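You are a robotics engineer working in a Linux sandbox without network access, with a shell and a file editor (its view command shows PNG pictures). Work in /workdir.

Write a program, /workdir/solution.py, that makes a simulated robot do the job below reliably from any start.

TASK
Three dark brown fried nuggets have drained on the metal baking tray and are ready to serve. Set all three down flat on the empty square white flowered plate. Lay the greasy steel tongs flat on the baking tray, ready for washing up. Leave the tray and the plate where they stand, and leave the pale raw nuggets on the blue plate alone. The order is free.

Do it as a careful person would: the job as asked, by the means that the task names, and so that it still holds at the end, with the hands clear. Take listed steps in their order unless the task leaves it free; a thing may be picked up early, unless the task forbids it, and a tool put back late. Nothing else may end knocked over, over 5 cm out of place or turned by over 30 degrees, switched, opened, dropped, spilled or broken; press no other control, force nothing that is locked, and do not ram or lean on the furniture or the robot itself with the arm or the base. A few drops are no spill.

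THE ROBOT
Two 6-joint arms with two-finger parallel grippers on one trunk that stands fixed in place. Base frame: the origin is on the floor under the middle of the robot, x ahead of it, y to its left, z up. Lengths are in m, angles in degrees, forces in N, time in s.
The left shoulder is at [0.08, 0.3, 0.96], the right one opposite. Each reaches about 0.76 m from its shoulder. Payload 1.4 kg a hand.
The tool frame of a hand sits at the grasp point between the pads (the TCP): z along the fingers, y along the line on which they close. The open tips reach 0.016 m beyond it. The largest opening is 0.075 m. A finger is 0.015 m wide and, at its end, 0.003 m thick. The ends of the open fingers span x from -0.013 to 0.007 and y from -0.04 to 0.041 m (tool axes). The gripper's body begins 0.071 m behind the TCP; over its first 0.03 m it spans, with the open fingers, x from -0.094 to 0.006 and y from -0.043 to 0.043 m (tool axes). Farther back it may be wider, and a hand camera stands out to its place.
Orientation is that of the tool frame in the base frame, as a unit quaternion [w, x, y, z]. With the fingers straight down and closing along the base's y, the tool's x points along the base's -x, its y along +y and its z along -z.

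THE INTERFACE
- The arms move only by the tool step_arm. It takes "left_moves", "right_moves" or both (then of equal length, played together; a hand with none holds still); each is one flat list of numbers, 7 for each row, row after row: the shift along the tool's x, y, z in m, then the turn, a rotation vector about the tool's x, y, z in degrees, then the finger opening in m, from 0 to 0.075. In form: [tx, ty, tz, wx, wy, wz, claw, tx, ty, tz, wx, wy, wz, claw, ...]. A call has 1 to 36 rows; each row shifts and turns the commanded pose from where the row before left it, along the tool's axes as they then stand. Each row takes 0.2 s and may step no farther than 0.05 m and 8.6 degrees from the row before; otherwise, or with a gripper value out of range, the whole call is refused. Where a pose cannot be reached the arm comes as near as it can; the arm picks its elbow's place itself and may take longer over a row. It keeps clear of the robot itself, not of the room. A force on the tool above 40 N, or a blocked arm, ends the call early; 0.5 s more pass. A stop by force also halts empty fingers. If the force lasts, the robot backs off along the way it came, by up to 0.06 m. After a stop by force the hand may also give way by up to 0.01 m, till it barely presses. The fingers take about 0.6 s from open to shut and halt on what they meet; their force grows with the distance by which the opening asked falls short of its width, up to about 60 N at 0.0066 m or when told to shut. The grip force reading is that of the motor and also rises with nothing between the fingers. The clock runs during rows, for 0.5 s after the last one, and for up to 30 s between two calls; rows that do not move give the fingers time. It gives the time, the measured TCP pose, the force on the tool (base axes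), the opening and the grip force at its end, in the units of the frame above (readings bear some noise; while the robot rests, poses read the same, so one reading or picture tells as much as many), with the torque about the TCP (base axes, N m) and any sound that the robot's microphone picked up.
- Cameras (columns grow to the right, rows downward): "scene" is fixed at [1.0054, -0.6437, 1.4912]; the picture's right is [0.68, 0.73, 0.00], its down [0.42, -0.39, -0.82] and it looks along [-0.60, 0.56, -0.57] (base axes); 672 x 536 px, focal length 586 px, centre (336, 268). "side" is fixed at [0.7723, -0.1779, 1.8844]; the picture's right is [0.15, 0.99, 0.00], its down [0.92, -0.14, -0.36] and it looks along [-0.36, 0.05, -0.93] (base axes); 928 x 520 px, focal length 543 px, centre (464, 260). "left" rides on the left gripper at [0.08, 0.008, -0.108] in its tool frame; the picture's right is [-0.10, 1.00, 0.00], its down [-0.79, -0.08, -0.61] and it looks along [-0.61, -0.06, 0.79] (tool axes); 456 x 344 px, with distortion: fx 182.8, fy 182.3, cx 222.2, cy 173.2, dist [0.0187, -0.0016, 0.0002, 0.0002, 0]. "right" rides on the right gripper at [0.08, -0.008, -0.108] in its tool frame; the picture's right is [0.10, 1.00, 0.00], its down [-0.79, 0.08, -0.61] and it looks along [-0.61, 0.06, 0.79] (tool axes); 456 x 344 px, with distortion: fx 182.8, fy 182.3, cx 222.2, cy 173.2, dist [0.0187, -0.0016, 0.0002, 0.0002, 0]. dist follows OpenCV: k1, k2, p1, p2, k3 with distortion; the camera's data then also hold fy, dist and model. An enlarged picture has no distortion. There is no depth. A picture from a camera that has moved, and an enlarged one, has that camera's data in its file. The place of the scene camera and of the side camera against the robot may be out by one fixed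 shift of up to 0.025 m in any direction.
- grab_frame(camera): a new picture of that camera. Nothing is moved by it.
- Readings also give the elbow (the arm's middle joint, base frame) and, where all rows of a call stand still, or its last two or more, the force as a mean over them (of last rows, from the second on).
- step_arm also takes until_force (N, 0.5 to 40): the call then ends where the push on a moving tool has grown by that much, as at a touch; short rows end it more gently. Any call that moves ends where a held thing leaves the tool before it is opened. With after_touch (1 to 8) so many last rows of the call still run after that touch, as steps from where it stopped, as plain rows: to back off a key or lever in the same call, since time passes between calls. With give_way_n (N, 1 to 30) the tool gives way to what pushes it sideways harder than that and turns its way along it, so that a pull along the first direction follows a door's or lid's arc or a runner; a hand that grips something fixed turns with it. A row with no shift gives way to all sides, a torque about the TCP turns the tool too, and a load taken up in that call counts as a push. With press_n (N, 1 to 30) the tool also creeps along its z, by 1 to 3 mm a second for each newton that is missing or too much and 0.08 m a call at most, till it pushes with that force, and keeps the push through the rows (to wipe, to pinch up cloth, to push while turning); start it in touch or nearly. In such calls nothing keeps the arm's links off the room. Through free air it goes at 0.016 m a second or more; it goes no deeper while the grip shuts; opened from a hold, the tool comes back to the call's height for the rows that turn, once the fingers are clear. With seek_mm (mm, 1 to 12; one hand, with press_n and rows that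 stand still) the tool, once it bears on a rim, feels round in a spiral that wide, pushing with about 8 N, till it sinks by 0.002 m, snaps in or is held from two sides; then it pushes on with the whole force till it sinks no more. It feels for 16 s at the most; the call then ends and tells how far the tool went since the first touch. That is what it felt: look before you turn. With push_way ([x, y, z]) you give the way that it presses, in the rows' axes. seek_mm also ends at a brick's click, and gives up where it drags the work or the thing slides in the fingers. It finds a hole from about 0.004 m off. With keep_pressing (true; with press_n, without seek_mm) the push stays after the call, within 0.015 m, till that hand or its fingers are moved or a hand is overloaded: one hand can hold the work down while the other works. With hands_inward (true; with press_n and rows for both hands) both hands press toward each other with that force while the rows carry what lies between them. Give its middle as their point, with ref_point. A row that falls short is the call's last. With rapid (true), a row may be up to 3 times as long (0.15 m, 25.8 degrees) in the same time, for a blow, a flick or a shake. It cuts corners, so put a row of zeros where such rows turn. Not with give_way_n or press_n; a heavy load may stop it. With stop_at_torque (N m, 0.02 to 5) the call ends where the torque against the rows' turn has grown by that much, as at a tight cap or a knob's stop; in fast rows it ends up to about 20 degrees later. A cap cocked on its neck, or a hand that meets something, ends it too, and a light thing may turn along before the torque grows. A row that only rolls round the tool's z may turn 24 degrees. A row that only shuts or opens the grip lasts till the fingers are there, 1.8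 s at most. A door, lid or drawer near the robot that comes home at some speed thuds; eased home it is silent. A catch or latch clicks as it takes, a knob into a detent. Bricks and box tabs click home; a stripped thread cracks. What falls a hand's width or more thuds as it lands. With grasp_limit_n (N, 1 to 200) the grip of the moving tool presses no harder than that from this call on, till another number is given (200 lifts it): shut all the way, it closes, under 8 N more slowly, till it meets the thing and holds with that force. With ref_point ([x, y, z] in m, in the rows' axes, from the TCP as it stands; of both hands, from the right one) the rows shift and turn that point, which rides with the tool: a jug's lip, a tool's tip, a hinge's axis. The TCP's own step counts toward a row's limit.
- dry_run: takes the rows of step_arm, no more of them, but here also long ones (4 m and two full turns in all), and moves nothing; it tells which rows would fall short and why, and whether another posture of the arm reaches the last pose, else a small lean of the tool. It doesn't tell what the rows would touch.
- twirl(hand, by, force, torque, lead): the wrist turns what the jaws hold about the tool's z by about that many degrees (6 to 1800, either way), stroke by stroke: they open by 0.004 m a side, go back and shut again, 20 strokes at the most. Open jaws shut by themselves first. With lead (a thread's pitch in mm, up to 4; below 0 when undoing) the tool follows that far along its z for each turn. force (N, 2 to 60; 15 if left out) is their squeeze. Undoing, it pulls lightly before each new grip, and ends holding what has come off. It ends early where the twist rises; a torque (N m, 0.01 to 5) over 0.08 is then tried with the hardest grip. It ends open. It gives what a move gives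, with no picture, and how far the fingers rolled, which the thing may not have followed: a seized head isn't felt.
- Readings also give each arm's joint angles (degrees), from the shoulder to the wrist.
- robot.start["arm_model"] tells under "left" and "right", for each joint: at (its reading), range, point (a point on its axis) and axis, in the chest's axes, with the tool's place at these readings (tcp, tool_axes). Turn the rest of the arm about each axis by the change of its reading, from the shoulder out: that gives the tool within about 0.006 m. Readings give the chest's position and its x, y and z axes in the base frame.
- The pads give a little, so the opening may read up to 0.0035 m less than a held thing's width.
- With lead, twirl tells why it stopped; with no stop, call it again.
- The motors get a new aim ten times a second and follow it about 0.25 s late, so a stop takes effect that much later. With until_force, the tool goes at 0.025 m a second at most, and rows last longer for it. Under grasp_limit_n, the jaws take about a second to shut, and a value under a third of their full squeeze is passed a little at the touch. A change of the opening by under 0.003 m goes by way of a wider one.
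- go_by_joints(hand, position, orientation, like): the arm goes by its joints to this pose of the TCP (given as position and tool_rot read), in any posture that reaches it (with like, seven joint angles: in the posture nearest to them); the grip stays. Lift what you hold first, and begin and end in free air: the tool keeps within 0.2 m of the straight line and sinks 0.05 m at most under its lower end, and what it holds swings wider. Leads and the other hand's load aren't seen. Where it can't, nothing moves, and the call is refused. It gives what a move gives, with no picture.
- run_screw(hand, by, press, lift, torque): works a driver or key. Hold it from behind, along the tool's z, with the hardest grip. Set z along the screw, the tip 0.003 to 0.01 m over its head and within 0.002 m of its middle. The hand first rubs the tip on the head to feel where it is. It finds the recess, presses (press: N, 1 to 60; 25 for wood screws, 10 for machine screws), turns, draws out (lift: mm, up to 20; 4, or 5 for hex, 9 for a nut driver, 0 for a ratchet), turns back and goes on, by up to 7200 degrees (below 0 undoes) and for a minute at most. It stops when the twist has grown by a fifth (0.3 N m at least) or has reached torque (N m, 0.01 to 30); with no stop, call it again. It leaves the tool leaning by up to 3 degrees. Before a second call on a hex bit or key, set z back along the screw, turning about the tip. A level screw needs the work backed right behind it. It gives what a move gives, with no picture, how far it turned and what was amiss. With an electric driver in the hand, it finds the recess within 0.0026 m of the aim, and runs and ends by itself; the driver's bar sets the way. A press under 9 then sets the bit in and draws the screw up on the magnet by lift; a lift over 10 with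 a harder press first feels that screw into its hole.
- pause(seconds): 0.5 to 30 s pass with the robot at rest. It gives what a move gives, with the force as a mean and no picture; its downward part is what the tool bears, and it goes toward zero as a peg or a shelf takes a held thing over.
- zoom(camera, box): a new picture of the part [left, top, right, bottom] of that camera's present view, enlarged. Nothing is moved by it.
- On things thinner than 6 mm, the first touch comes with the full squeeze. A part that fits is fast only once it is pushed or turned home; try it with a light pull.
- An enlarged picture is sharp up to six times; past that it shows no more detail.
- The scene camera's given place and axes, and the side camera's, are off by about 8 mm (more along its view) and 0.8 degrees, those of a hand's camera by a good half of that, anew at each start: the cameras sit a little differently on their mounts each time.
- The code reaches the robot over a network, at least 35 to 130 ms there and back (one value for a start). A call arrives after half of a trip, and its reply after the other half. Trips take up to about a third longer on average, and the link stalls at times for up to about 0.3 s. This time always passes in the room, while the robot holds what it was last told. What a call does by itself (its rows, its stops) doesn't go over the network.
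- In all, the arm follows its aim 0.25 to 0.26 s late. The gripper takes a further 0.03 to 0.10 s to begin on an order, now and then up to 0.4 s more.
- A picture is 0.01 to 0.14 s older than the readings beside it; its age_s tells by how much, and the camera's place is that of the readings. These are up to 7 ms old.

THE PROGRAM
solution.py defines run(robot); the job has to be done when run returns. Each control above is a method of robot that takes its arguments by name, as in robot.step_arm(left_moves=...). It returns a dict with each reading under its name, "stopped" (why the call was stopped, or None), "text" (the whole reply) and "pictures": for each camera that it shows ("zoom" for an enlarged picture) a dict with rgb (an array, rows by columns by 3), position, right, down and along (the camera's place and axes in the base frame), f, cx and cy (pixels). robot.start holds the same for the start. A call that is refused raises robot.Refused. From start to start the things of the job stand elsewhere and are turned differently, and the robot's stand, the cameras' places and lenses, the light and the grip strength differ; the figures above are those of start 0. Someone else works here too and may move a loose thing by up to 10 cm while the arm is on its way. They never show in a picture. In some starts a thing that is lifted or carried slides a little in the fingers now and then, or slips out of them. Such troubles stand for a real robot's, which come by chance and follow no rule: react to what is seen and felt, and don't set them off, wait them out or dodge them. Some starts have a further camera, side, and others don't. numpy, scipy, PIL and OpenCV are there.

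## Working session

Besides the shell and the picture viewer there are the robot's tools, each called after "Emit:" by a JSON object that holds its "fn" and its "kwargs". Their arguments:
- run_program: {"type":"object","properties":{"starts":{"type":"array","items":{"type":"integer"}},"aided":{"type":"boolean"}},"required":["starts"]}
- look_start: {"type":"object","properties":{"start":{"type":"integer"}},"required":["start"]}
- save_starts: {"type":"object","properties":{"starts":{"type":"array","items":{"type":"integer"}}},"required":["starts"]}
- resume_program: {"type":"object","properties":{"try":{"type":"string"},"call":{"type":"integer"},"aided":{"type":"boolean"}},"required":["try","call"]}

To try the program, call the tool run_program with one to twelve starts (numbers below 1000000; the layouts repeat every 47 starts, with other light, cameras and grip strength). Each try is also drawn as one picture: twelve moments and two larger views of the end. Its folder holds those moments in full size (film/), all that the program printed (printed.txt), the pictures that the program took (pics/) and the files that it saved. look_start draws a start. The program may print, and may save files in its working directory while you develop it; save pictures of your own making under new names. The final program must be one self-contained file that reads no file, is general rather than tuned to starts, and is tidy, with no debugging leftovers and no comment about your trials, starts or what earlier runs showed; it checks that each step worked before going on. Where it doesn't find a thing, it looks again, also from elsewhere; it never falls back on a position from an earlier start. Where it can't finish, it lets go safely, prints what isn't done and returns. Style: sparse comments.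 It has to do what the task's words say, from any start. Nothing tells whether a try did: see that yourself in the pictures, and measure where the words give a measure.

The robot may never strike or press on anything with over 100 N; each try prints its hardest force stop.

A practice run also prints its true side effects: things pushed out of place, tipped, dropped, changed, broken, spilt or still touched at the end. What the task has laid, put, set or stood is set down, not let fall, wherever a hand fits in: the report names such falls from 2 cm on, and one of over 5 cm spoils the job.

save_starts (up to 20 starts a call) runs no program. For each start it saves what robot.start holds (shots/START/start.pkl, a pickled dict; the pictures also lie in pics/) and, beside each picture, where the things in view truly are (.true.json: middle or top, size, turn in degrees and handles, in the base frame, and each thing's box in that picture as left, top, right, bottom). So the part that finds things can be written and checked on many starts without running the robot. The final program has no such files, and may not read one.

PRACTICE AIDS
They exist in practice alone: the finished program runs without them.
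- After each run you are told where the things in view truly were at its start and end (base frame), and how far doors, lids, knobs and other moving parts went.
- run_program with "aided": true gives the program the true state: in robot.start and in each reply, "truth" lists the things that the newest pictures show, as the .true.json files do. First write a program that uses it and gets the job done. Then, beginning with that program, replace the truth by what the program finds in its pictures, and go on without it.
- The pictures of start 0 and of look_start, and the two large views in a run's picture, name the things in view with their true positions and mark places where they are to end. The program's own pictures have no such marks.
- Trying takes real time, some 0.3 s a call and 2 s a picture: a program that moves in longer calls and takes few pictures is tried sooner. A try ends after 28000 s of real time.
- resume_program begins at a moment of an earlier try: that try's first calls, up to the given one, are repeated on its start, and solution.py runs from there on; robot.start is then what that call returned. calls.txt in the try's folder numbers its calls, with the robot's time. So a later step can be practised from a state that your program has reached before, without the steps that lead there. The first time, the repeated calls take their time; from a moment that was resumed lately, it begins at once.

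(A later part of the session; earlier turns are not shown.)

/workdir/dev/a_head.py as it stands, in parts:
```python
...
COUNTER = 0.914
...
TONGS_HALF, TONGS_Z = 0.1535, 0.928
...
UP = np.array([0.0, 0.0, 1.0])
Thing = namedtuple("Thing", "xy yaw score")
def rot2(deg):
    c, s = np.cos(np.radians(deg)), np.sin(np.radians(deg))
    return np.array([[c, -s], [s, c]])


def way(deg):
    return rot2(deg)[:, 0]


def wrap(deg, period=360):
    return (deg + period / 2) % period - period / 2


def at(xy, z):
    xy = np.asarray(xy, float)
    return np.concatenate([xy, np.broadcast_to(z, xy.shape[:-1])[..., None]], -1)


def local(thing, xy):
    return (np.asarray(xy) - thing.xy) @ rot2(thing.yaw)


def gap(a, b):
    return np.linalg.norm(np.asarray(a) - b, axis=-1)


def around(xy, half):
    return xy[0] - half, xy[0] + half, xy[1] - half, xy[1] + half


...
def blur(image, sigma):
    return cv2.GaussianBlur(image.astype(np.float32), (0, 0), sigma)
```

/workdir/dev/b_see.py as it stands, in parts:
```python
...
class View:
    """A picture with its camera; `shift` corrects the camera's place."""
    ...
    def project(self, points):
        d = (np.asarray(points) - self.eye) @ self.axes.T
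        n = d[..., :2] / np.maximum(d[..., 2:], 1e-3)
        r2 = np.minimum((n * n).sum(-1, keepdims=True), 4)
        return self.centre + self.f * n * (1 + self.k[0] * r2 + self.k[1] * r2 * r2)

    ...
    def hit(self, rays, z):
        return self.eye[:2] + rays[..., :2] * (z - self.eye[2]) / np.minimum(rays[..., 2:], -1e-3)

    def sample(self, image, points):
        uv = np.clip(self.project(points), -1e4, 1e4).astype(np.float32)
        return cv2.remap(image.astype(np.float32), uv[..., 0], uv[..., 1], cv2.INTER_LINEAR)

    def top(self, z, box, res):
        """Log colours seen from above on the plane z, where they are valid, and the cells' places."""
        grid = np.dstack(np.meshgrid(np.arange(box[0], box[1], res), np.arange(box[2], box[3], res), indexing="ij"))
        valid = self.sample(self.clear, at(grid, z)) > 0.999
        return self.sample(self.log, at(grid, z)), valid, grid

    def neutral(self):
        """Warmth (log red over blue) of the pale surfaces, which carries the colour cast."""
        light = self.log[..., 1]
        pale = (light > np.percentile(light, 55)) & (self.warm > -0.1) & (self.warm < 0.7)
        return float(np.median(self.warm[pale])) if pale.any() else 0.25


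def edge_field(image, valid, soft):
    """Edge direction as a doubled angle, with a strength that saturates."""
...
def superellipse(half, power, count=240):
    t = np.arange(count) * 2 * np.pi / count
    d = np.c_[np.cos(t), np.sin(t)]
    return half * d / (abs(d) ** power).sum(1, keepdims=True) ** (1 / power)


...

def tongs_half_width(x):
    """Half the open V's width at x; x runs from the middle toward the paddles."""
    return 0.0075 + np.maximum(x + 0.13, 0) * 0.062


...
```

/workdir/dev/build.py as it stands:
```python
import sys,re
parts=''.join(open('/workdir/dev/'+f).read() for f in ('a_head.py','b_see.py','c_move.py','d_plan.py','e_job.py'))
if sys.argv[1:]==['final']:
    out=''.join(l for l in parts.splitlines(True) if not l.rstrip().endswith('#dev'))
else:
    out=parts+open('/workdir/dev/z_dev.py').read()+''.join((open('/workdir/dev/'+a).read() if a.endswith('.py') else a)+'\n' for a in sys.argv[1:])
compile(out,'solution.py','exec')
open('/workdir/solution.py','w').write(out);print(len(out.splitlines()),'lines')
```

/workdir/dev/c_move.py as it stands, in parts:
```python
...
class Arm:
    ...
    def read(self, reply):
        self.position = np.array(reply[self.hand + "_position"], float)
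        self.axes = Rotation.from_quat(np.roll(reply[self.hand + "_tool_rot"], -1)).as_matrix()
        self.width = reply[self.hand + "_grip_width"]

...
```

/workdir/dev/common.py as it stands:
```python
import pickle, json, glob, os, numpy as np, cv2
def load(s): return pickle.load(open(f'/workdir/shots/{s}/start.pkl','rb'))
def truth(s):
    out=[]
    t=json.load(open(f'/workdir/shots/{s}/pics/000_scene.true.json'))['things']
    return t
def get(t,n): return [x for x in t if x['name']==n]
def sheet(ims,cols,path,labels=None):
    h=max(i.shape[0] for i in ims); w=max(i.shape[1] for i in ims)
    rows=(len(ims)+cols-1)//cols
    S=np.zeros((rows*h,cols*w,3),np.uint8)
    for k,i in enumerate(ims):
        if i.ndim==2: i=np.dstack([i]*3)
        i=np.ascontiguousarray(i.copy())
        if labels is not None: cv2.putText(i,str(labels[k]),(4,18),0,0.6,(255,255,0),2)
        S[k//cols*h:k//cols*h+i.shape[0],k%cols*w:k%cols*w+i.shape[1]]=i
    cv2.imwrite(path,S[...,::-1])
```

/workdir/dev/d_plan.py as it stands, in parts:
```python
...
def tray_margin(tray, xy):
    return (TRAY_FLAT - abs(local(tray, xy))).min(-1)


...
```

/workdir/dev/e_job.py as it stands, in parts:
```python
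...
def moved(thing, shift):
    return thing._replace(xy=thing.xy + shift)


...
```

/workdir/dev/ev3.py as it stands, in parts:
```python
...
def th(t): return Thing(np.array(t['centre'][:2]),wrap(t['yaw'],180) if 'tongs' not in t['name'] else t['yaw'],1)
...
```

View /workdir/view/a.png

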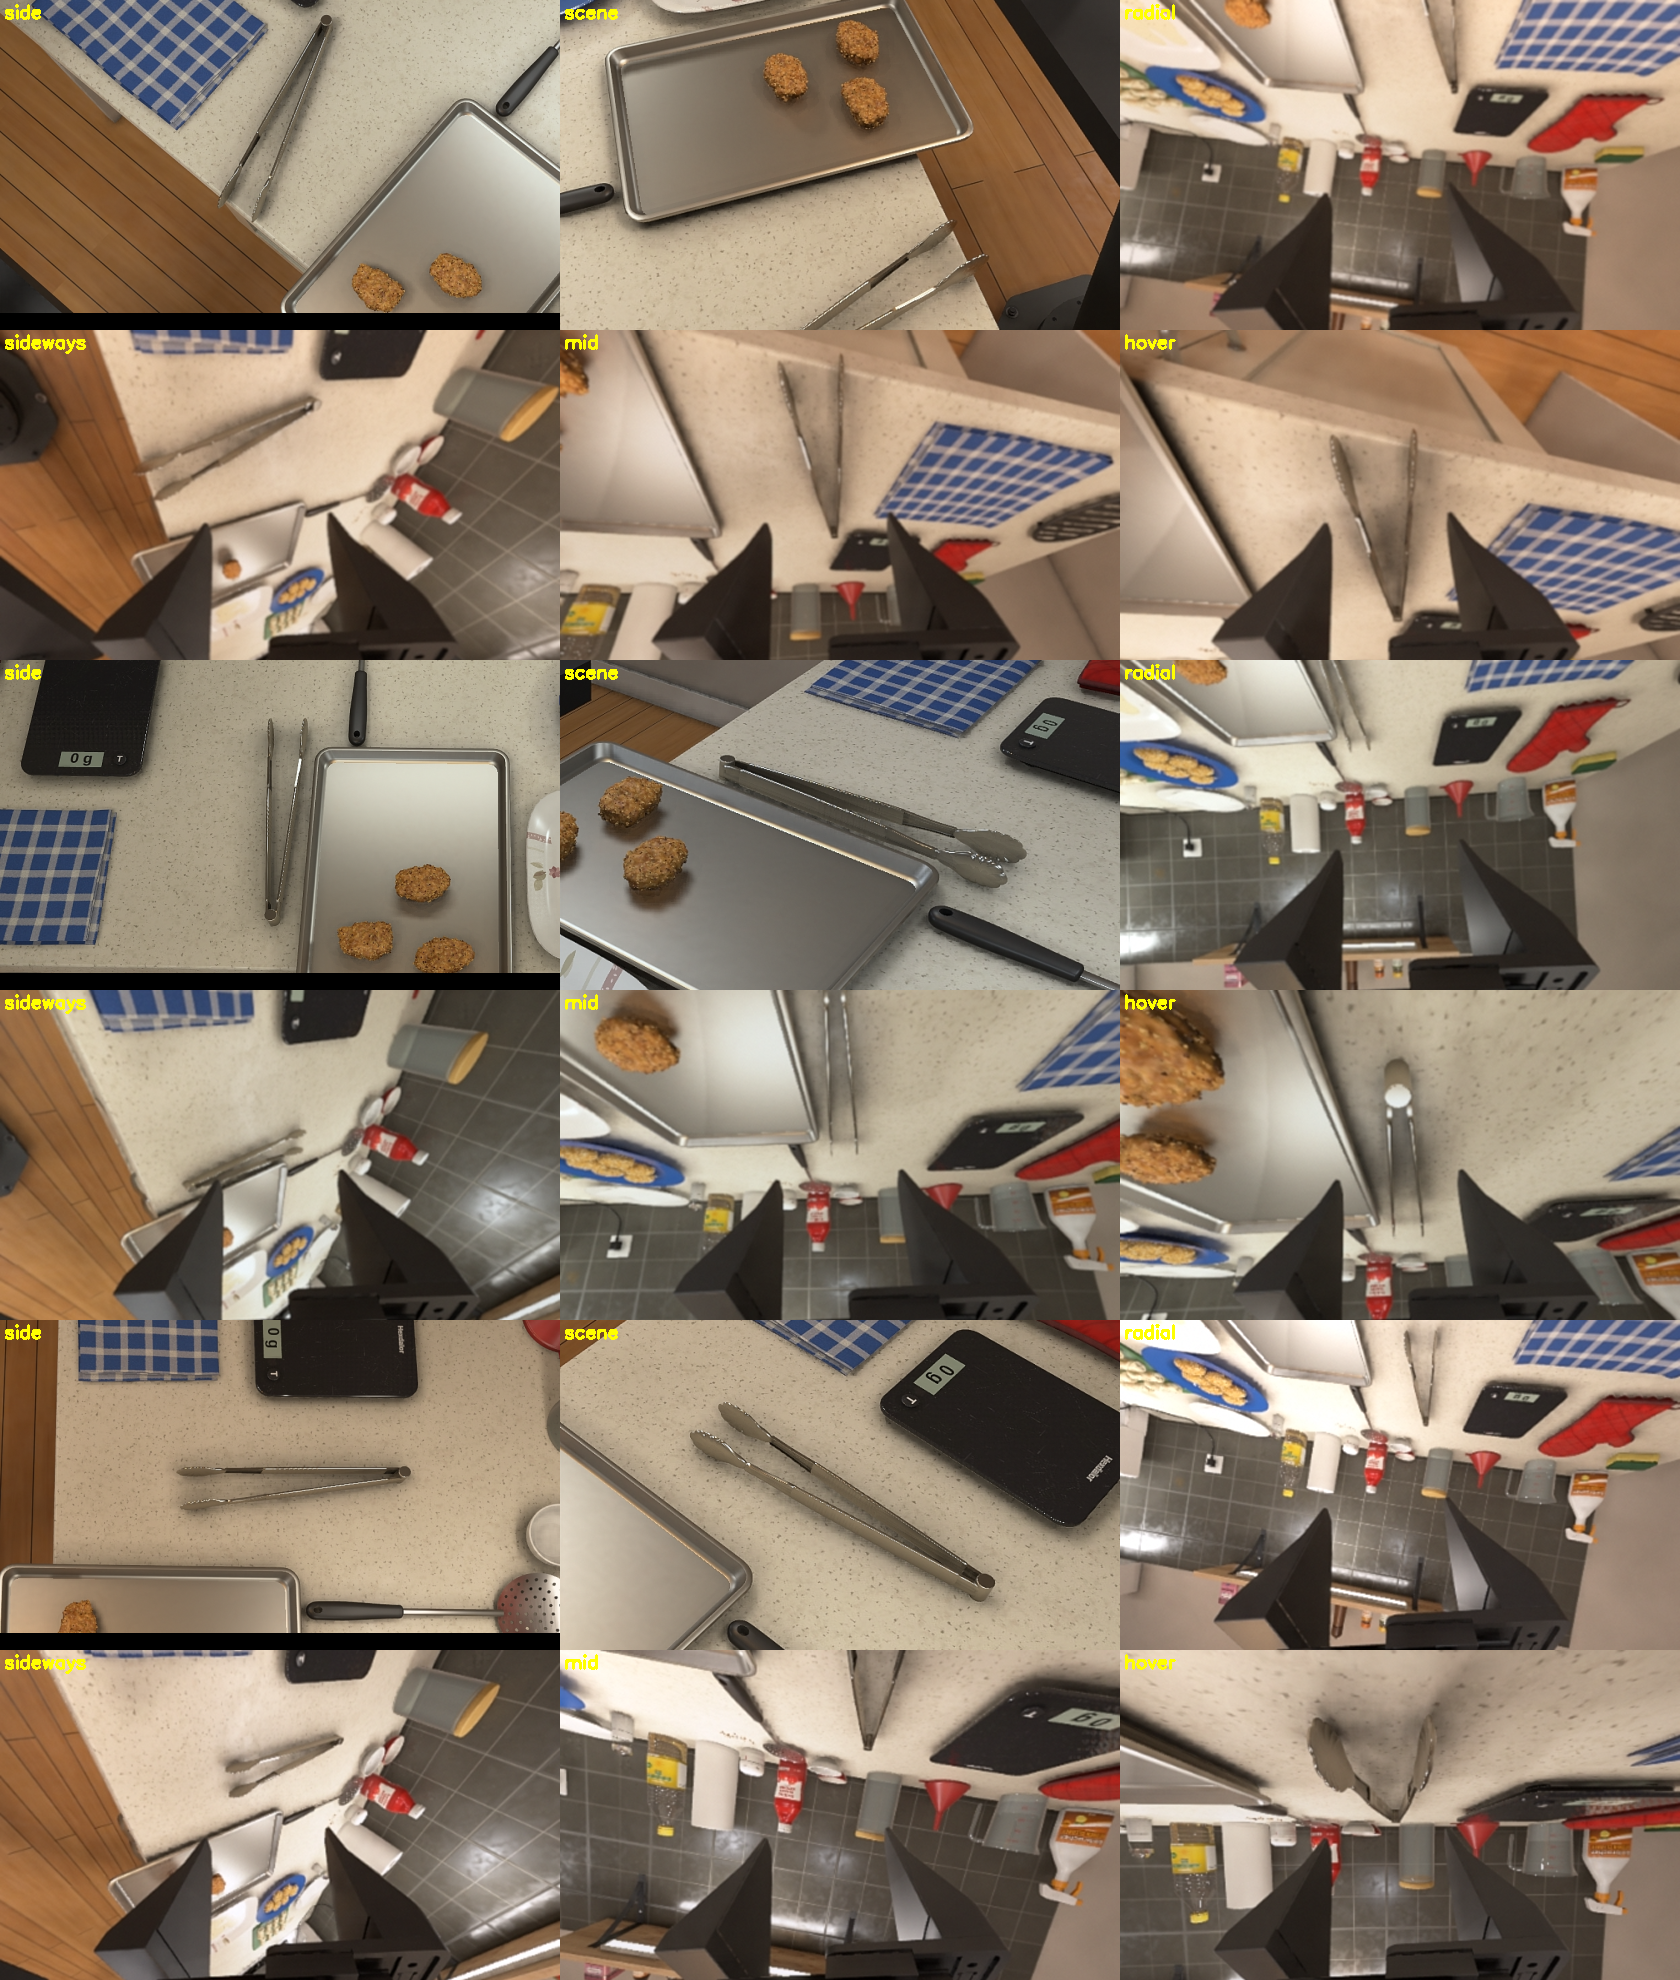

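```bash
cd /workdir/dev; python3 - <<'EOF'
s=open('b_see.py').read()
i=s.index('def tongs_half_width')
open('b_see.py','w').write(s[:i].rstrip('\n')+'\n')
EOF
cat > b_tongs.py <<'EOF'


def tongs_pieces(shut=False):
    """The tongs as convex pieces of eight corners; x runs from their middle toward the paddles."""
    profile = [(-0.142, 0.0105, 0.002), (-0.05, 0.0105, 0.002), (0.045, 0.0105, 0.002), (0.09, 0.006, 0.001),
               (0.104, 0.013, 0.002), (0.122, 0.016, 0.003), (0.142, 0.013, 0.002), (TONGS_HALF, 0.004, 0.001)]
    pieces = [at(np.array([way(a + k * 90) for k in range(4)] * 2) * 0.008 - [0.1455, 0], [0.915] * 4 + [0.941] * 4)
              for a in (0, 45)]
    for side in (-1, 1):
        rings = [[(x, side * (0.004 if shut else 0.0145 + x * 0.066) + t, TONGS_Z + 0.01 * x + h * v)
                  for t in (-thick, thick) for v in (-1, 1)] for x, h, thick in profile]
        pieces += [a + b for a, b in zip(rings, rings[1:])]
    return np.array(pieces)


def posed(points, xy, yaw):
    return at(points[..., :2] @ rot2(yaw).T + xy, points[..., 2])


def fill_pieces(shape, pieces):
    canvas = np.zeros(shape, np.uint8)
    for piece in np.clip(pieces * 16, -3e5, 3e5).astype(np.int32):
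        cv2.fillConvexPoly(canvas, cv2.convexHull(piece), 1, shift=4)
    return canvas


def dark_flux(light, valid, sigma, soft):
    """Summed over a region, this gives the length of its border that runs along sharp dark-to-light edges."""
    gy, gx = np.gradient(blur(light, sigma))
    size = np.hypot(gx, gy)
    gain = size / (size ** 2 + soft ** 2) * valid
    return np.gradient(gx * gain, axis=1) + np.gradient(gy * gain, axis=0)


def border(mask):
    return np.hypot(*np.gradient(mask.astype(np.float32)))


def search_tongs(view, tray, box, count=4):
    """Likely poses of the tongs, by correlation in a view from above."""
    res, reach = 0.002, 100
    colour, valid, grid = view.top(TONGS_Z, box, res)
    ground = cv2.medianBlur(np.clip(colour * 45, 0, 255).astype(np.uint8), 33) / 45
    warmth = ground[..., 0] - ground[..., 2] - view.neutral()
    valid = cv2.erode(valid.astype(np.uint8), np.ones((5, 5))) > 0
    valid &= (warmth > -0.4) & (warmth < 0.5) & (ground[..., 1] > np.percentile(view.log[..., 1], 80) - 1.1)
    valid &= abs(tray_margin(tray, grid) + 0.009) > 0.016
    flux = dark_flux(np.minimum(colour, 2 * ground - colour)[..., 1], valid, 0.6, 0.06)
    shape = [fft.next_fast_len(n + reach) for n in flux.shape]
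    spectrum, found = fft.rfft2(flux.astype(np.float32), shape), []
    middle = grid.mean((0, 1))
    for yaw in np.arange(0, 360, 1.5):
        outline = (view.hit(posed(tongs_pieces(), middle, yaw) - view.eye, TONGS_Z) - middle) / res + reach
        template = np.zeros(shape, np.float32)
        body = template[:2 * reach, :2 * reach] = fill_pieces((2 * reach, 2 * reach), outline[..., ::-1])
        template = np.roll(template, (-reach, -reach), (0, 1))
        score = fft.irfft2(spectrum * fft.rfft2(template).conj(), shape)[:grid.shape[0], :grid.shape[1]]
        found.append(Thing(grid.reshape(-1, 2)[score.argmax()], wrap(yaw), score.max() / border(body).sum()))
    best = []
    for pose in sorted(found, key=lambda pose: -pose.score):
        if all(gap(pose.xy, other.xy) > 0.03 or abs(wrap(pose.yaw - other.yaw)) > 9 for other in best):
            best.append(pose)
    return best[:count]


def fit_tongs(view, guess, spread=(0.012, 0.006, 2.5)):
    """Move the model (along, across, turn) until its silhouette lies on the picture's edges."""
    model = tongs_pieces()
    valid = cv2.erode(view.clear.astype(np.uint8), np.ones((7, 7)), borderValue=0)
    light = cv2.morphologyEx(view.log[..., 1], cv2.MORPH_OPEN, np.ones((3, 3)))

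    def pose(p):
        return guess.xy + rot2(guess.yaw) @ p[:2], guess.yaw + p[2]

    def silhouette(p):
        return fill_pieces(valid.shape, view.project(posed(model, *pose(p))))

    rng = np.random.default_rng(0)
    mean, cov = np.zeros(3), np.diag(spread) ** 2
    for sigma in (3, 2.5, 2, 1.5, 1, 1, 0.8, 0.8):
        flux = dark_flux(light, valid, sigma, 0.07 / sigma).astype(np.float32)
        tries = np.vstack([mean, rng.multivariate_normal(mean, cov, 120)])
        support = np.array([cv2.sumElems(flux * silhouette(p))[0] for p in tries])
        elite = tries[np.argsort(-support)[:12]]
        mean, cov = elite.mean(0), 1.3 * np.cov(elite.T) + 0.03 * cov
    edge = border(silhouette(elite[0]))
    return Thing(*pose(elite[0]), support.max() / max((edge * valid).sum(), 0.6 * edge.sum(), 100))
EOF
sed -i "s/'b_see.py','c_move.py'/'b_see.py','b_tongs.py','c_move.py'/" build.py ev3.py
cat > t4.py <<'EOF'
import sys;sys.argv=['x']
from ev3 import *
def true_tongs(T):
    t=get(T,'tongs')[0];return Thing(np.array(t['centre'][:2])-0.01*way(t['yaw']+90),t['yaw'],1)
def kview(k):
    v=View(k['pic'],k['shift'])
    if k['clear'] is not None:v.clear=k['clear']
    return v
def overlay(v,g,z=3,size=None,col=(0,255,0)):
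    P=v.project(posed(tongs_pieces(),g.xy,g.yaw));H,W=v.clear.shape
    lo=np.clip(P.min((0,1))-12,0,[W-30,H-30]).astype(int);hi=np.clip(P.max((0,1))+12,lo+30,[W,H]).astype(int)
    im=v.rgb[lo[1]:hi[1],lo[0]:hi[0]]
    if size: z=min(size[0]/im.shape[1],size[1]/im.shape[0])
    im=cv2.resize(im,None,fx=z,fy=z,interpolation=cv2.INTER_CUBIC)
    m=fill_pieces(im.shape[:2],(P-lo+.5)*z-.5)
    im[(m-cv2.erode(m,np.ones((2,2))))>0]=col; im[(cv2.dilate(m,np.ones((2,2)))-m)>0]=col
    return im
if __name__=='__main__':
  ims=[];L=[]
  for s in (2,23,40):
    for k in pickle.load(open(f'../runs/010_start{s}/kept.pkl','rb')):
        if k['tag'] in('radial','mid'):continue
        v=kview(k);t=true_tongs(k['truth']);t0=time.time()
        g=t
        if k['tag']!='hover':
            tr=th(get(k['truth'],'baking tray')[0])
            c=search_tongs(v,moved(tr,[9,9]) if 0 else Thing(np.array([9,9.]),0,1),around(t.xy,.22));g=c[0];print([(round(x.score,2),round(x.yaw)) for x in c])
        t1=time.time()
        g=fit_tongs(v,g);print(s,k['tag'],local(t,g.xy),g.yaw-t.yaw,g.score,t1-t0,time.time()-t1)
        ims.append(overlay(v,g,size=(620,440)));L.append(k['tag'])
  sheet(ims,3,'../view/a.png',L)
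EOF
python3 t4.py
```

```text
[(np.float32(0.47), -164), (np.float32(0.33), 3), (np.float32(0.3), -4), (np.float32(0.3), -177)]
2 side [-0.     0.009] -0.3637745767902345 0.3087396611210009 1.8546888828277588 2.2425341606140137
[(np.float32(0.37), -176), (np.float32(0.36), -3), (np.float32(0.33), 4), (np.float32(0.32), -164)]
2 scene [0.043 0.178] -14.641138147893457 0.17064192674523973 1.8488554954528809 1.7394182682037354
[(np.float32(0.34), -165), (np.float32(0.31), -6), (np.float32(0.3), -180), (np.float32(0.28), 2)]
2 sideways [-0.017  0.004] -1.4814451293365494 0.3443620691578286 1.4468498229980469 0.7536609172821045
2 hover [-0.008  0.007] -2.1002388522649937 0.29326267183436866 4.76837158203125e-06 0.6103463172912598
[(np.float32(0.48), 2), (np.float32(0.31), 3), (np.float32(0.3), -180), (np.float32(0.29), 9)]
23 side [-0.028 -0.002] -0.36702067081049383 0.3111974981566578 1.6839852333068848 2.49033260345459
[(np.float32(0.51), 3), (np.float32(0.31), -168), (np.float32(0.25), -3), (np.float32(0.25), 178)]
23 scene [-0.008  0.014] 1.7634697629006415 0.37874693045790353 1.505807638168335 1.8243439197540283
[(np.float32(0.22), -3), (np.float32(0.21), 177), (np.float32(0.21), -180), (np.float32(0.21), 6)]
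23 sideways [ 0.069 -0.029] -8.900373445850828 0.22470660862620306 1.4598009586334229 0.9215478897094727
23 hover [-0.016  0.005] -1.4099775878616077 0.22425584380099212 5.7220458984375e-06 0.8942110538482666
[(np.float32(0.49), -174), (np.float32(0.38), -177), (np.float32(0.3), 4), (np.float32(0.27), 177)]
40 side [-0.016  0.008] 0.18366060883792557 0.2225834633473573 1.8099381923675537 2.0892860889434814
[(np.float32(0.45), -176), (np.float32(0.25), -3), (np.float32(0.23), -4), (np.float32(0.22), 2)]
40 scene [-0.003  0.025] 0.03912680233261767 0.34468059780199894 1.767622470855713 1.5049207210540771
[(np.float32(0.36), -176), (np.float32(0.28), -6), (np.float32(0.26), -4), (np.float32(0.26), 172)]
40 sideways [-0.006  0.001] -0.7291048074313267 0.42570370931913176 1.738797903060913 0.7630460262298584
40 hover [-0.005  0.002] 0.14056663000980052 0.17658590227967738 7.152557373046875e-06 0.8998994827270508
```

View /workdir/view/a.png

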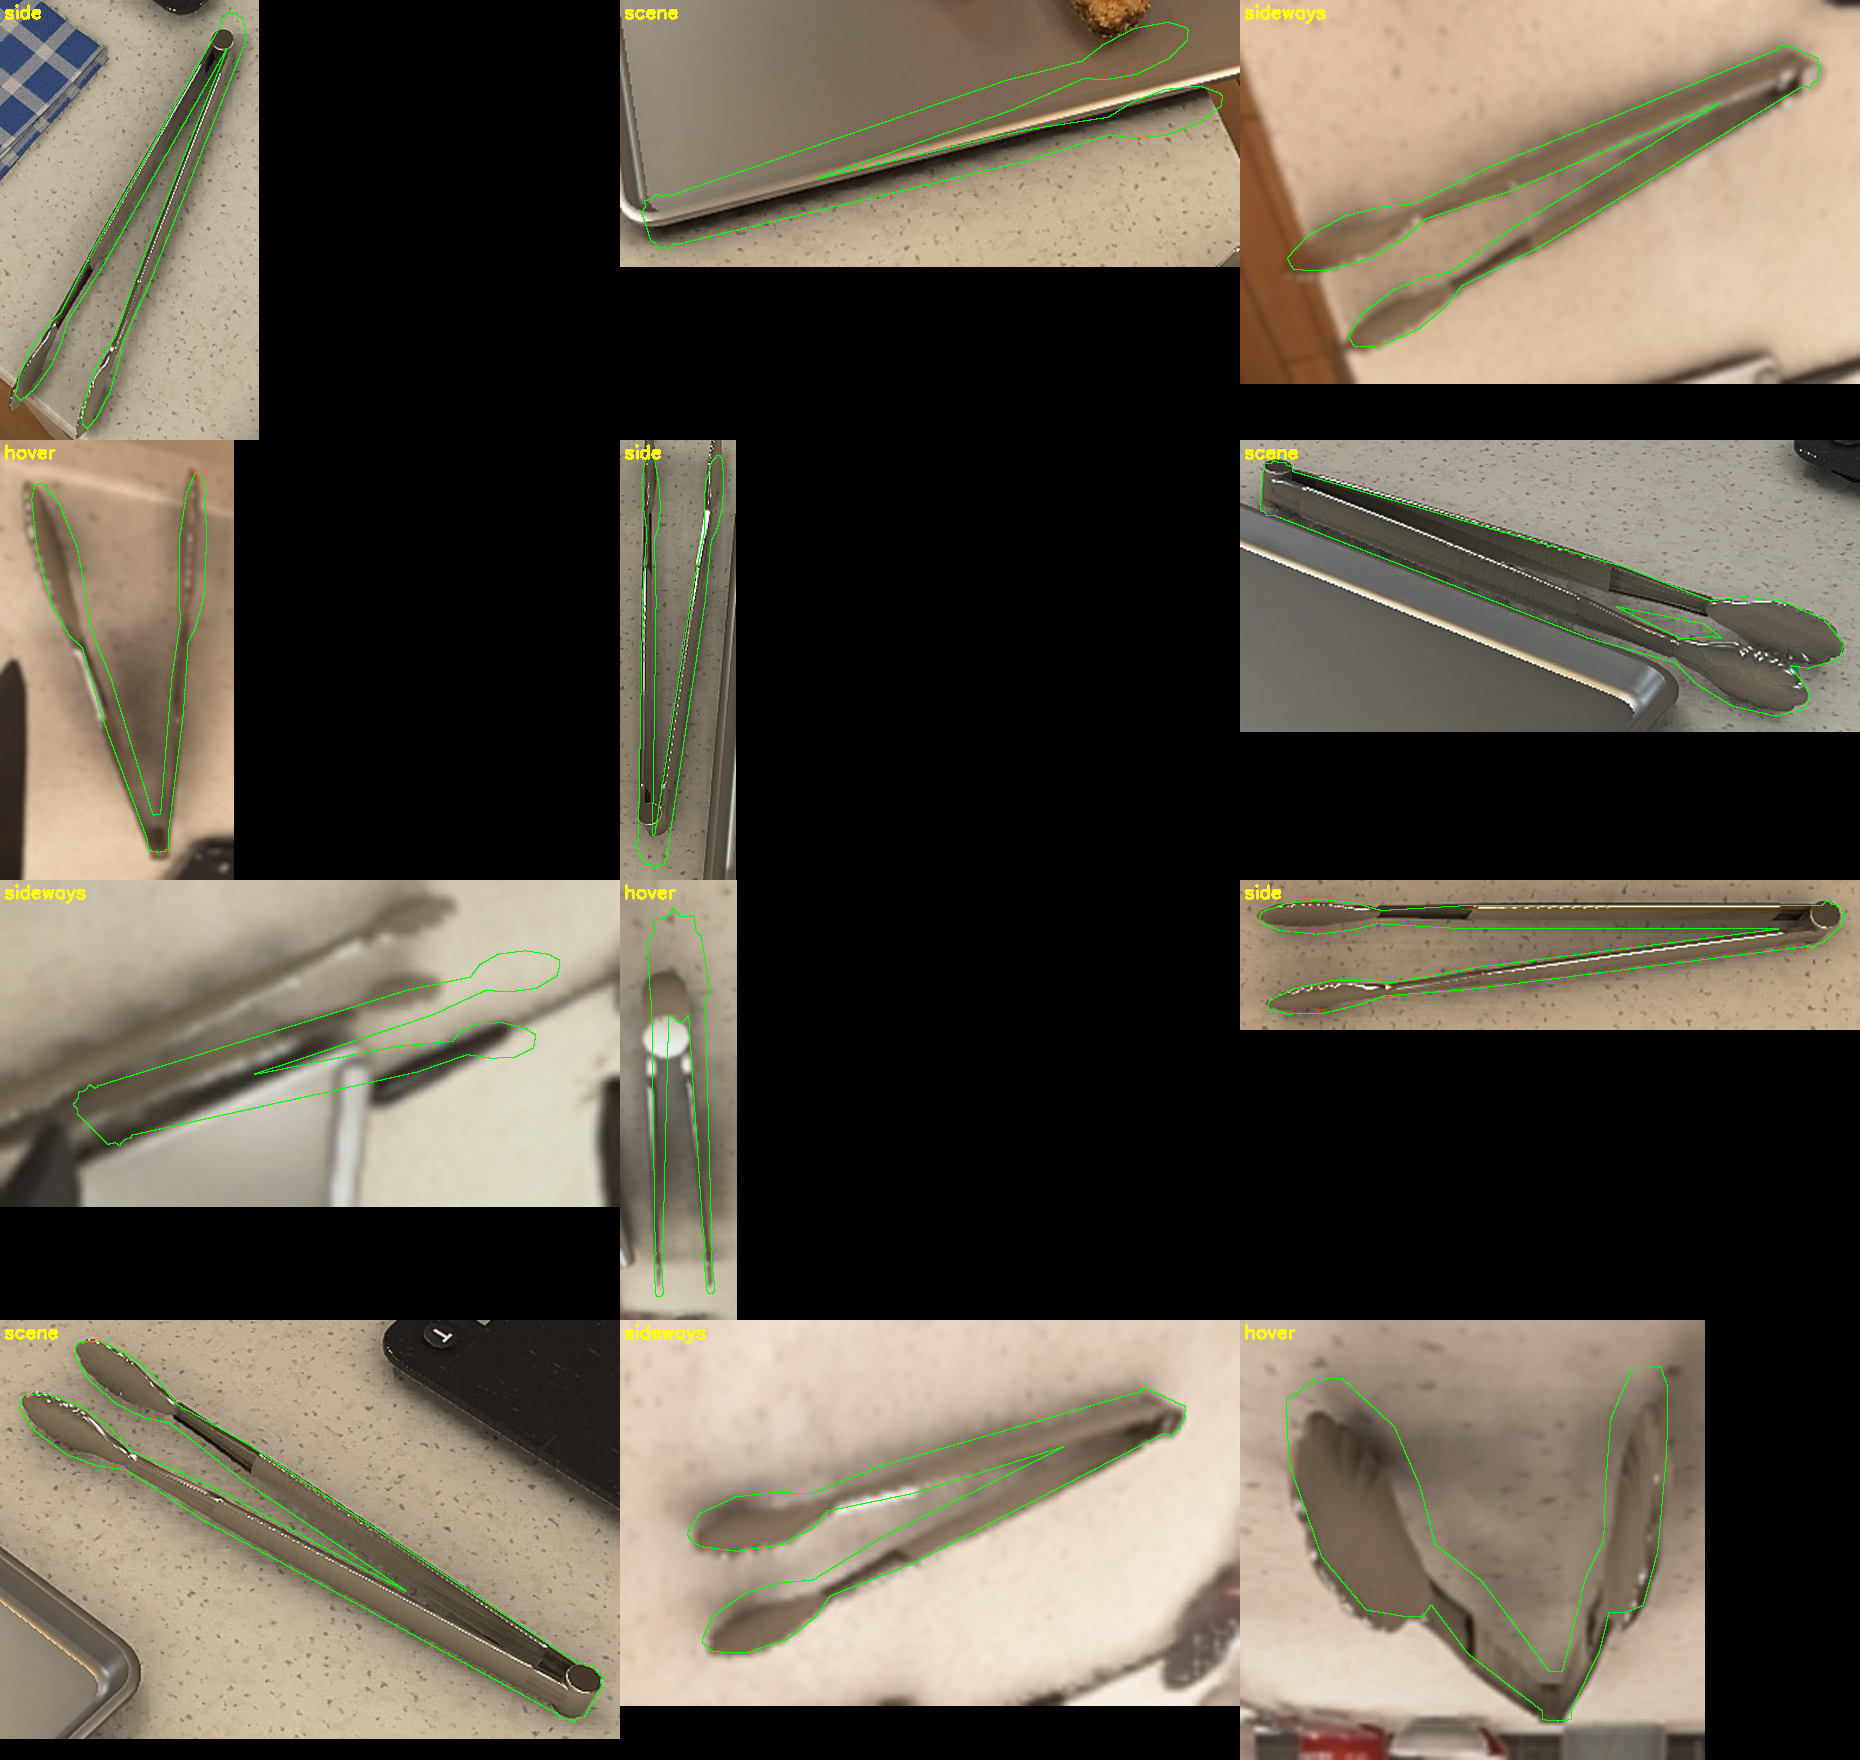

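```bash
cd /workdir/dev; cat > b_tongs.py <<'EOF'


TONGS_SHAPE = dict(y0=0.0145, dy=0.064, h=0.0095, hn=0.0055, hp=0.015, xs=0.045, xn=0.093, xp=0.124, z=0.9275, dz=0.01, r=0.008, top=0.941, cup=0.0, hx=-0.1455)


def tongs_edges(S=TONGS_SHAPE):
    """Short pieces of the tongs' edges, with weights; x runs from their middle toward the paddles."""
    x = np.r_[np.linspace(-0.138, 0.09, 39), np.linspace(0.094, 0.15, 15), 0.152, TONGS_HALF]
    paddle = S["hp"] * np.sqrt(np.maximum(1 - ((x - S["xp"]) / (TONGS_HALF - S["xp"])) ** 2, 0))
    height = np.maximum(np.interp(x, [S["xs"], S["xn"], 0.11], [S["h"], S["hn"], 0]), paddle)
    ring = superellipse(S["r"], 2, 12)[np.arange(13) % 12] + [S["hx"], 0]
    lines = [(at(ring, S["top"]), 1.5), (at(ring, COUNTER + 0.001), 0.4)]
    for side in (-1, 1):
        y = side * (S["y0"] + S["dy"] * x + S["cup"] * (x > S["xn"]))
        lines += [(np.c_[x, y, S["z"] + S["dz"] * x + up * height], weight) for up, weight in ((1, 1), (-1, 0.6))]
        for beyond in (np.linspace(-0.19, -0.16, 5), np.linspace(0.16, 0.19, 5)):
            lines.append((at(np.c_[beyond, side * (S["y0"] + S["dy"] * beyond)], 0.936), -1))
    return (np.vstack([np.stack([line[:-1], line[1:]], 1) for line, _ in lines]),
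            np.concatenate([[weight] * (len(line) - 1) for line, weight in lines]))


def posed(points, xy, yaw):
    return at(points[..., :2] @ rot2(yaw).T + xy, points[..., 2])


def fill_pieces(shape, pieces):
    canvas = np.zeros(shape, np.uint8)
    for piece in np.clip(pieces * 16, -3e5, 3e5).astype(np.int32):
        cv2.fillConvexPoly(canvas, cv2.convexHull(piece), 1, shift=4)
    return canvas


def fit_tongs(view, guess, spread=(0.012, 0.006, 2.5, 0.008, 1, 1), S=TONGS_SHAPE, soft=0.03):
    """Move the model (along, across, turn, height, two tilts) until its edges lie on the picture's edges."""
    pieces, weights = tongs_edges(S)
    pieces = pieces - TONGS_Z * UP
    field = edge_field(view.log, view.clear, soft)
    field = np.dstack([field.real, field.imag])
    spread = np.array(spread, float)

    def seen_at(p, points):
        turn = Rotation.from_euler("ZYX", p[:, [2, 4, 5]] + [guess.yaw, 0, 0], degrees=True).as_matrix()
        origin = at(guess.xy + p[:, :2] @ rot2(guess.yaw).T, TONGS_Z + p[:, 3])
        return view.project(origin[:, None] + points @ turn.transpose(0, 2, 1))

    rng = np.random.default_rng(0)
    mean, cov = np.zeros(6), np.eye(6)
    for sigma in (4, 3.5, 3, 2.5, 2, 1.5, 1.2, 1, 0.8, 0.8, 0.8):
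        start, end = (seen_at(mean[None] * spread, pieces[:, k])[0] for k in (0, 1))
        step = (end - start) @ [1, 1j]
        wanted = -step ** 2 / (abs(step) + 1e-6) * weights
        tries = rng.multivariate_normal(mean, cov, 800)
        uv = np.clip(seen_at(tries * spread, pieces.mean(1)), -1e4, 1e4).astype(np.float32)
        found = cv2.remap(blur(field, sigma), uv[..., 0], uv[..., 1], cv2.INTER_LINEAR)
        length = abs(wanted) * (weights > 0)
        support = (found[..., 0] @ wanted.real + found[..., 1] @ wanted.imag) / max(length.sum(), 150)
        elite = np.argsort(0.004 * (tries ** 2).sum(1) - support)[:40]
        mean, cov = tries[elite].mean(0), 1.6 * np.cov(tries[elite].T) + 0.02 * cov
    in_view = length @ view.sample(view.clear, posed(pieces.mean(1), guess.xy, guess.yaw)[None] + TONGS_Z * UP)[0] / length.sum()
    p = mean * spread
    return Thing(guess.xy + rot2(guess.yaw) @ p[:2], wrap(guess.yaw + p[2]), support[elite[0]] / max(in_view, 0.6)), p[3:]
EOF
cat > t4.py <<'EOF'
import sys;sys.argv=['x']
from ev3 import *
def true_tongs(T):
    t=get(T,'tongs')[0];return Thing(np.array(t['centre'][:2])-0.01*way(t['yaw']+90),t['yaw'],1)
def kview(k):
    v=View(k['pic'],k['shift'])
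    if k['clear'] is not None:v.clear=k['clear']
    return v
def overlay(v,g,q=(0,0,0),z=3,size=None,col=(0,255,0),S=None):
    E,w=tongs_edges(S) if S else tongs_edges();E=E[w>0]-TONGS_Z*UP
    P=v.project(E@Rotation.from_euler('ZYX',[g.yaw,q[1],q[2]],degrees=True).as_matrix().T+at(g.xy,TONGS_Z+q[0]));H,W=v.clear.shape
    lo=np.clip(P.min((0,1))-12,0,[W-30,H-30]).astype(int);hi=np.clip(P.max((0,1))+12,lo+30,[W,H]).astype(int)
    im=v.rgb[lo[1]:hi[1],lo[0]:hi[0]]
    if size: z=min(size[0]/im.shape[1],size[1]/im.shape[0])
    im=cv2.resize(im,None,fx=z,fy=z,interpolation=cv2.INTER_CUBIC)
    for p in ((P-lo+.5)*z-.5).mean(1): cv2.circle(im,tuple(int(x) for x in np.round(p)),1,col,-1)
    return im
if __name__=='__main__':
  ims=[];L=[]
  for s in (2,23,40):
    for k in pickle.load(open(f'../runs/010_start{s}/kept.pkl','rb')):
        if k['tag'] in('radial','mid'):continue
        v=kview(k);t=true_tongs(k['truth']);t0=time.time()
        g,q=fit_tongs(v,t,(.015,.015,3,.015 if k['clear'] is None else .005,1.5,1.5));print(s,k['tag'],local(t,g.xy),'%.1f %.2f'%(g.yaw-t.yaw,g.score),q,time.time()-t0)
        ims.append(overlay(v,g,q,size=(620,440)));L.append(k['tag'])
  sheet(ims,3,'../view/a.png',L)
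EOF
python3 t4.py
```

```text
2 side [0.002 0.001] 0.7 0.15 [-0.017 -0.065  0.574] 1.1120996475219727
2 scene [0.004 0.003] 0.0 0.51 [ 0.004 -0.287  1.28 ] 1.0540821552276611
2 sideways [0.002 0.012] -1.1 0.23 [-0.001  0.489 -0.502] 0.805060863494873
2 hover [0.018 0.02 ] -0.6 0.11 [0.002 0.209 0.505] 0.7876451015472412
23 side [-0.021  0.011] 0.7 -0.03 [ 0.    -0.48   0.142] 0.9494597911834717
23 scene [-0.021 -0.004] 0.1 0.06 [-0.008  0.572 -0.93 ] 0.9116554260253906
23 sideways [-0.002 -0.035] -3.3 0.06 [ 0.002 -0.244 -0.008] 0.865048885345459
23 hover [ 0.011 -0.012] -0.4 0.11 [ 0.003  0.034 -0.634] 0.8836681842803955
40 side [ 0.004 -0.041] -2.5 0.02 [ 0.01  -0.488  0.193] 1.0744223594665527
40 scene [-0.016  0.021] 0.2 0.34 [-0.003  0.484 -1.046] 0.7887630462646484
40 sideways [0.02  0.011] 1.0 0.13 [-0.001  0.081 -0.628] 0.8861727714538574
40 hover [-0.023  0.014] -1.7 0.25 [-0.003 -1.818  0.419] 0.9402666091918945
```

View /workdir/view/a.png

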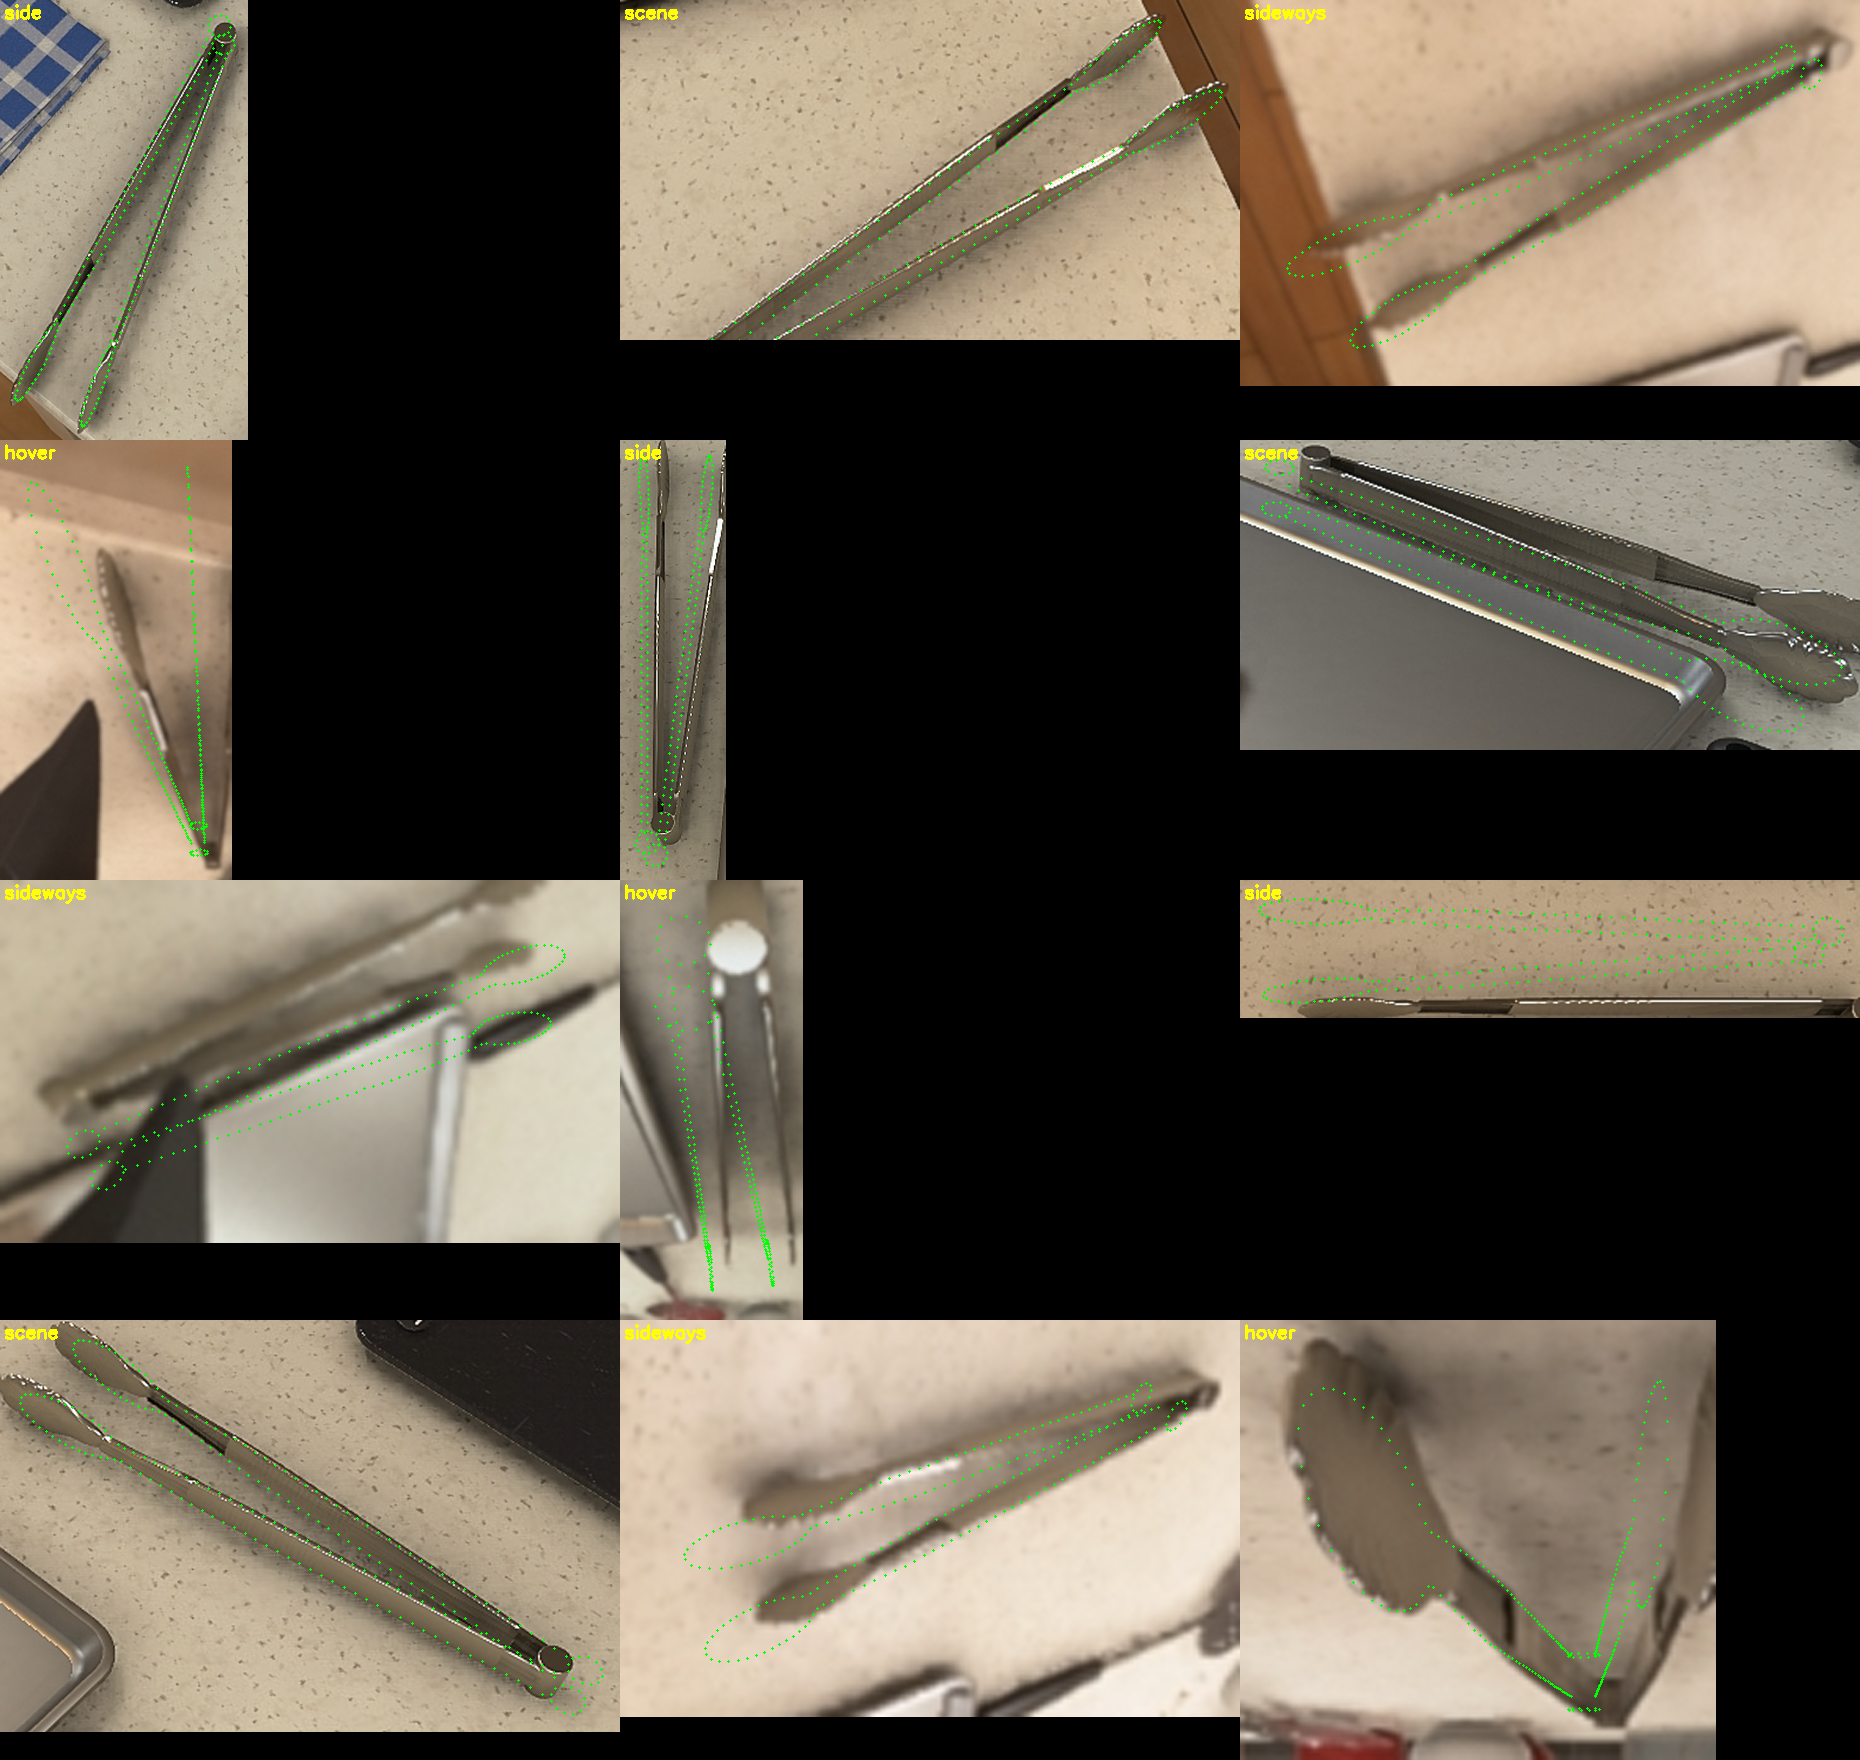

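```bash
cd /workdir/dev; sed -i 's/step = (end - start) @ \[1, 1j\]/step = (end - start) @ [1j, 1]/' b_tongs.py; python3 t4.py
```

```text
2 side [0.006 0.004] -0.2 0.67 [-0.011 -1.707 -0.995] 1.0673999786376953
2 scene [0.004 0.002] 0.2 0.75 [ 0.006 -0.122  0.849] 0.9128315448760986
2 sideways [-0.017  0.005] -1.9 0.78 [ 0.004 -0.082  0.732] 0.8017313480377197
2 hover [-0.006  0.008] -2.3 0.66 [0.008 0.53  1.282] 0.7612757682800293
23 side [-0.009  0.001] 0.5 0.65 [-0.002  1.216 -0.44 ] 1.0212111473083496
23 scene [-0.006  0.012] 1.6 0.62 [ 0.004 -0.074  2.045] 0.887728214263916
23 sideways [-0.009  0.016] -4.4 0.78 [-0.008  1.086  0.289] 0.8587362766265869
23 hover [0.015 0.003] -0.4 0.60 [-0.006  1.531 -0.261] 0.9611783027648926
40 side [-0.015  0.006] 0.5 0.67 [-0.001 -0.628 -2.52 ] 1.1266815662384033
40 scene [-0.003  0.017] -0.1 0.64 [-0.007 -0.384 -2.426] 0.8896806240081787
40 sideways [-0.007  0.003] -1.0 0.73 [ 0.002 -0.658  1.154] 0.7989943027496338
40 hover [0.001 0.003] -0.6 0.71 [0.008 0.412 1.493] 0.8865687847137451
```

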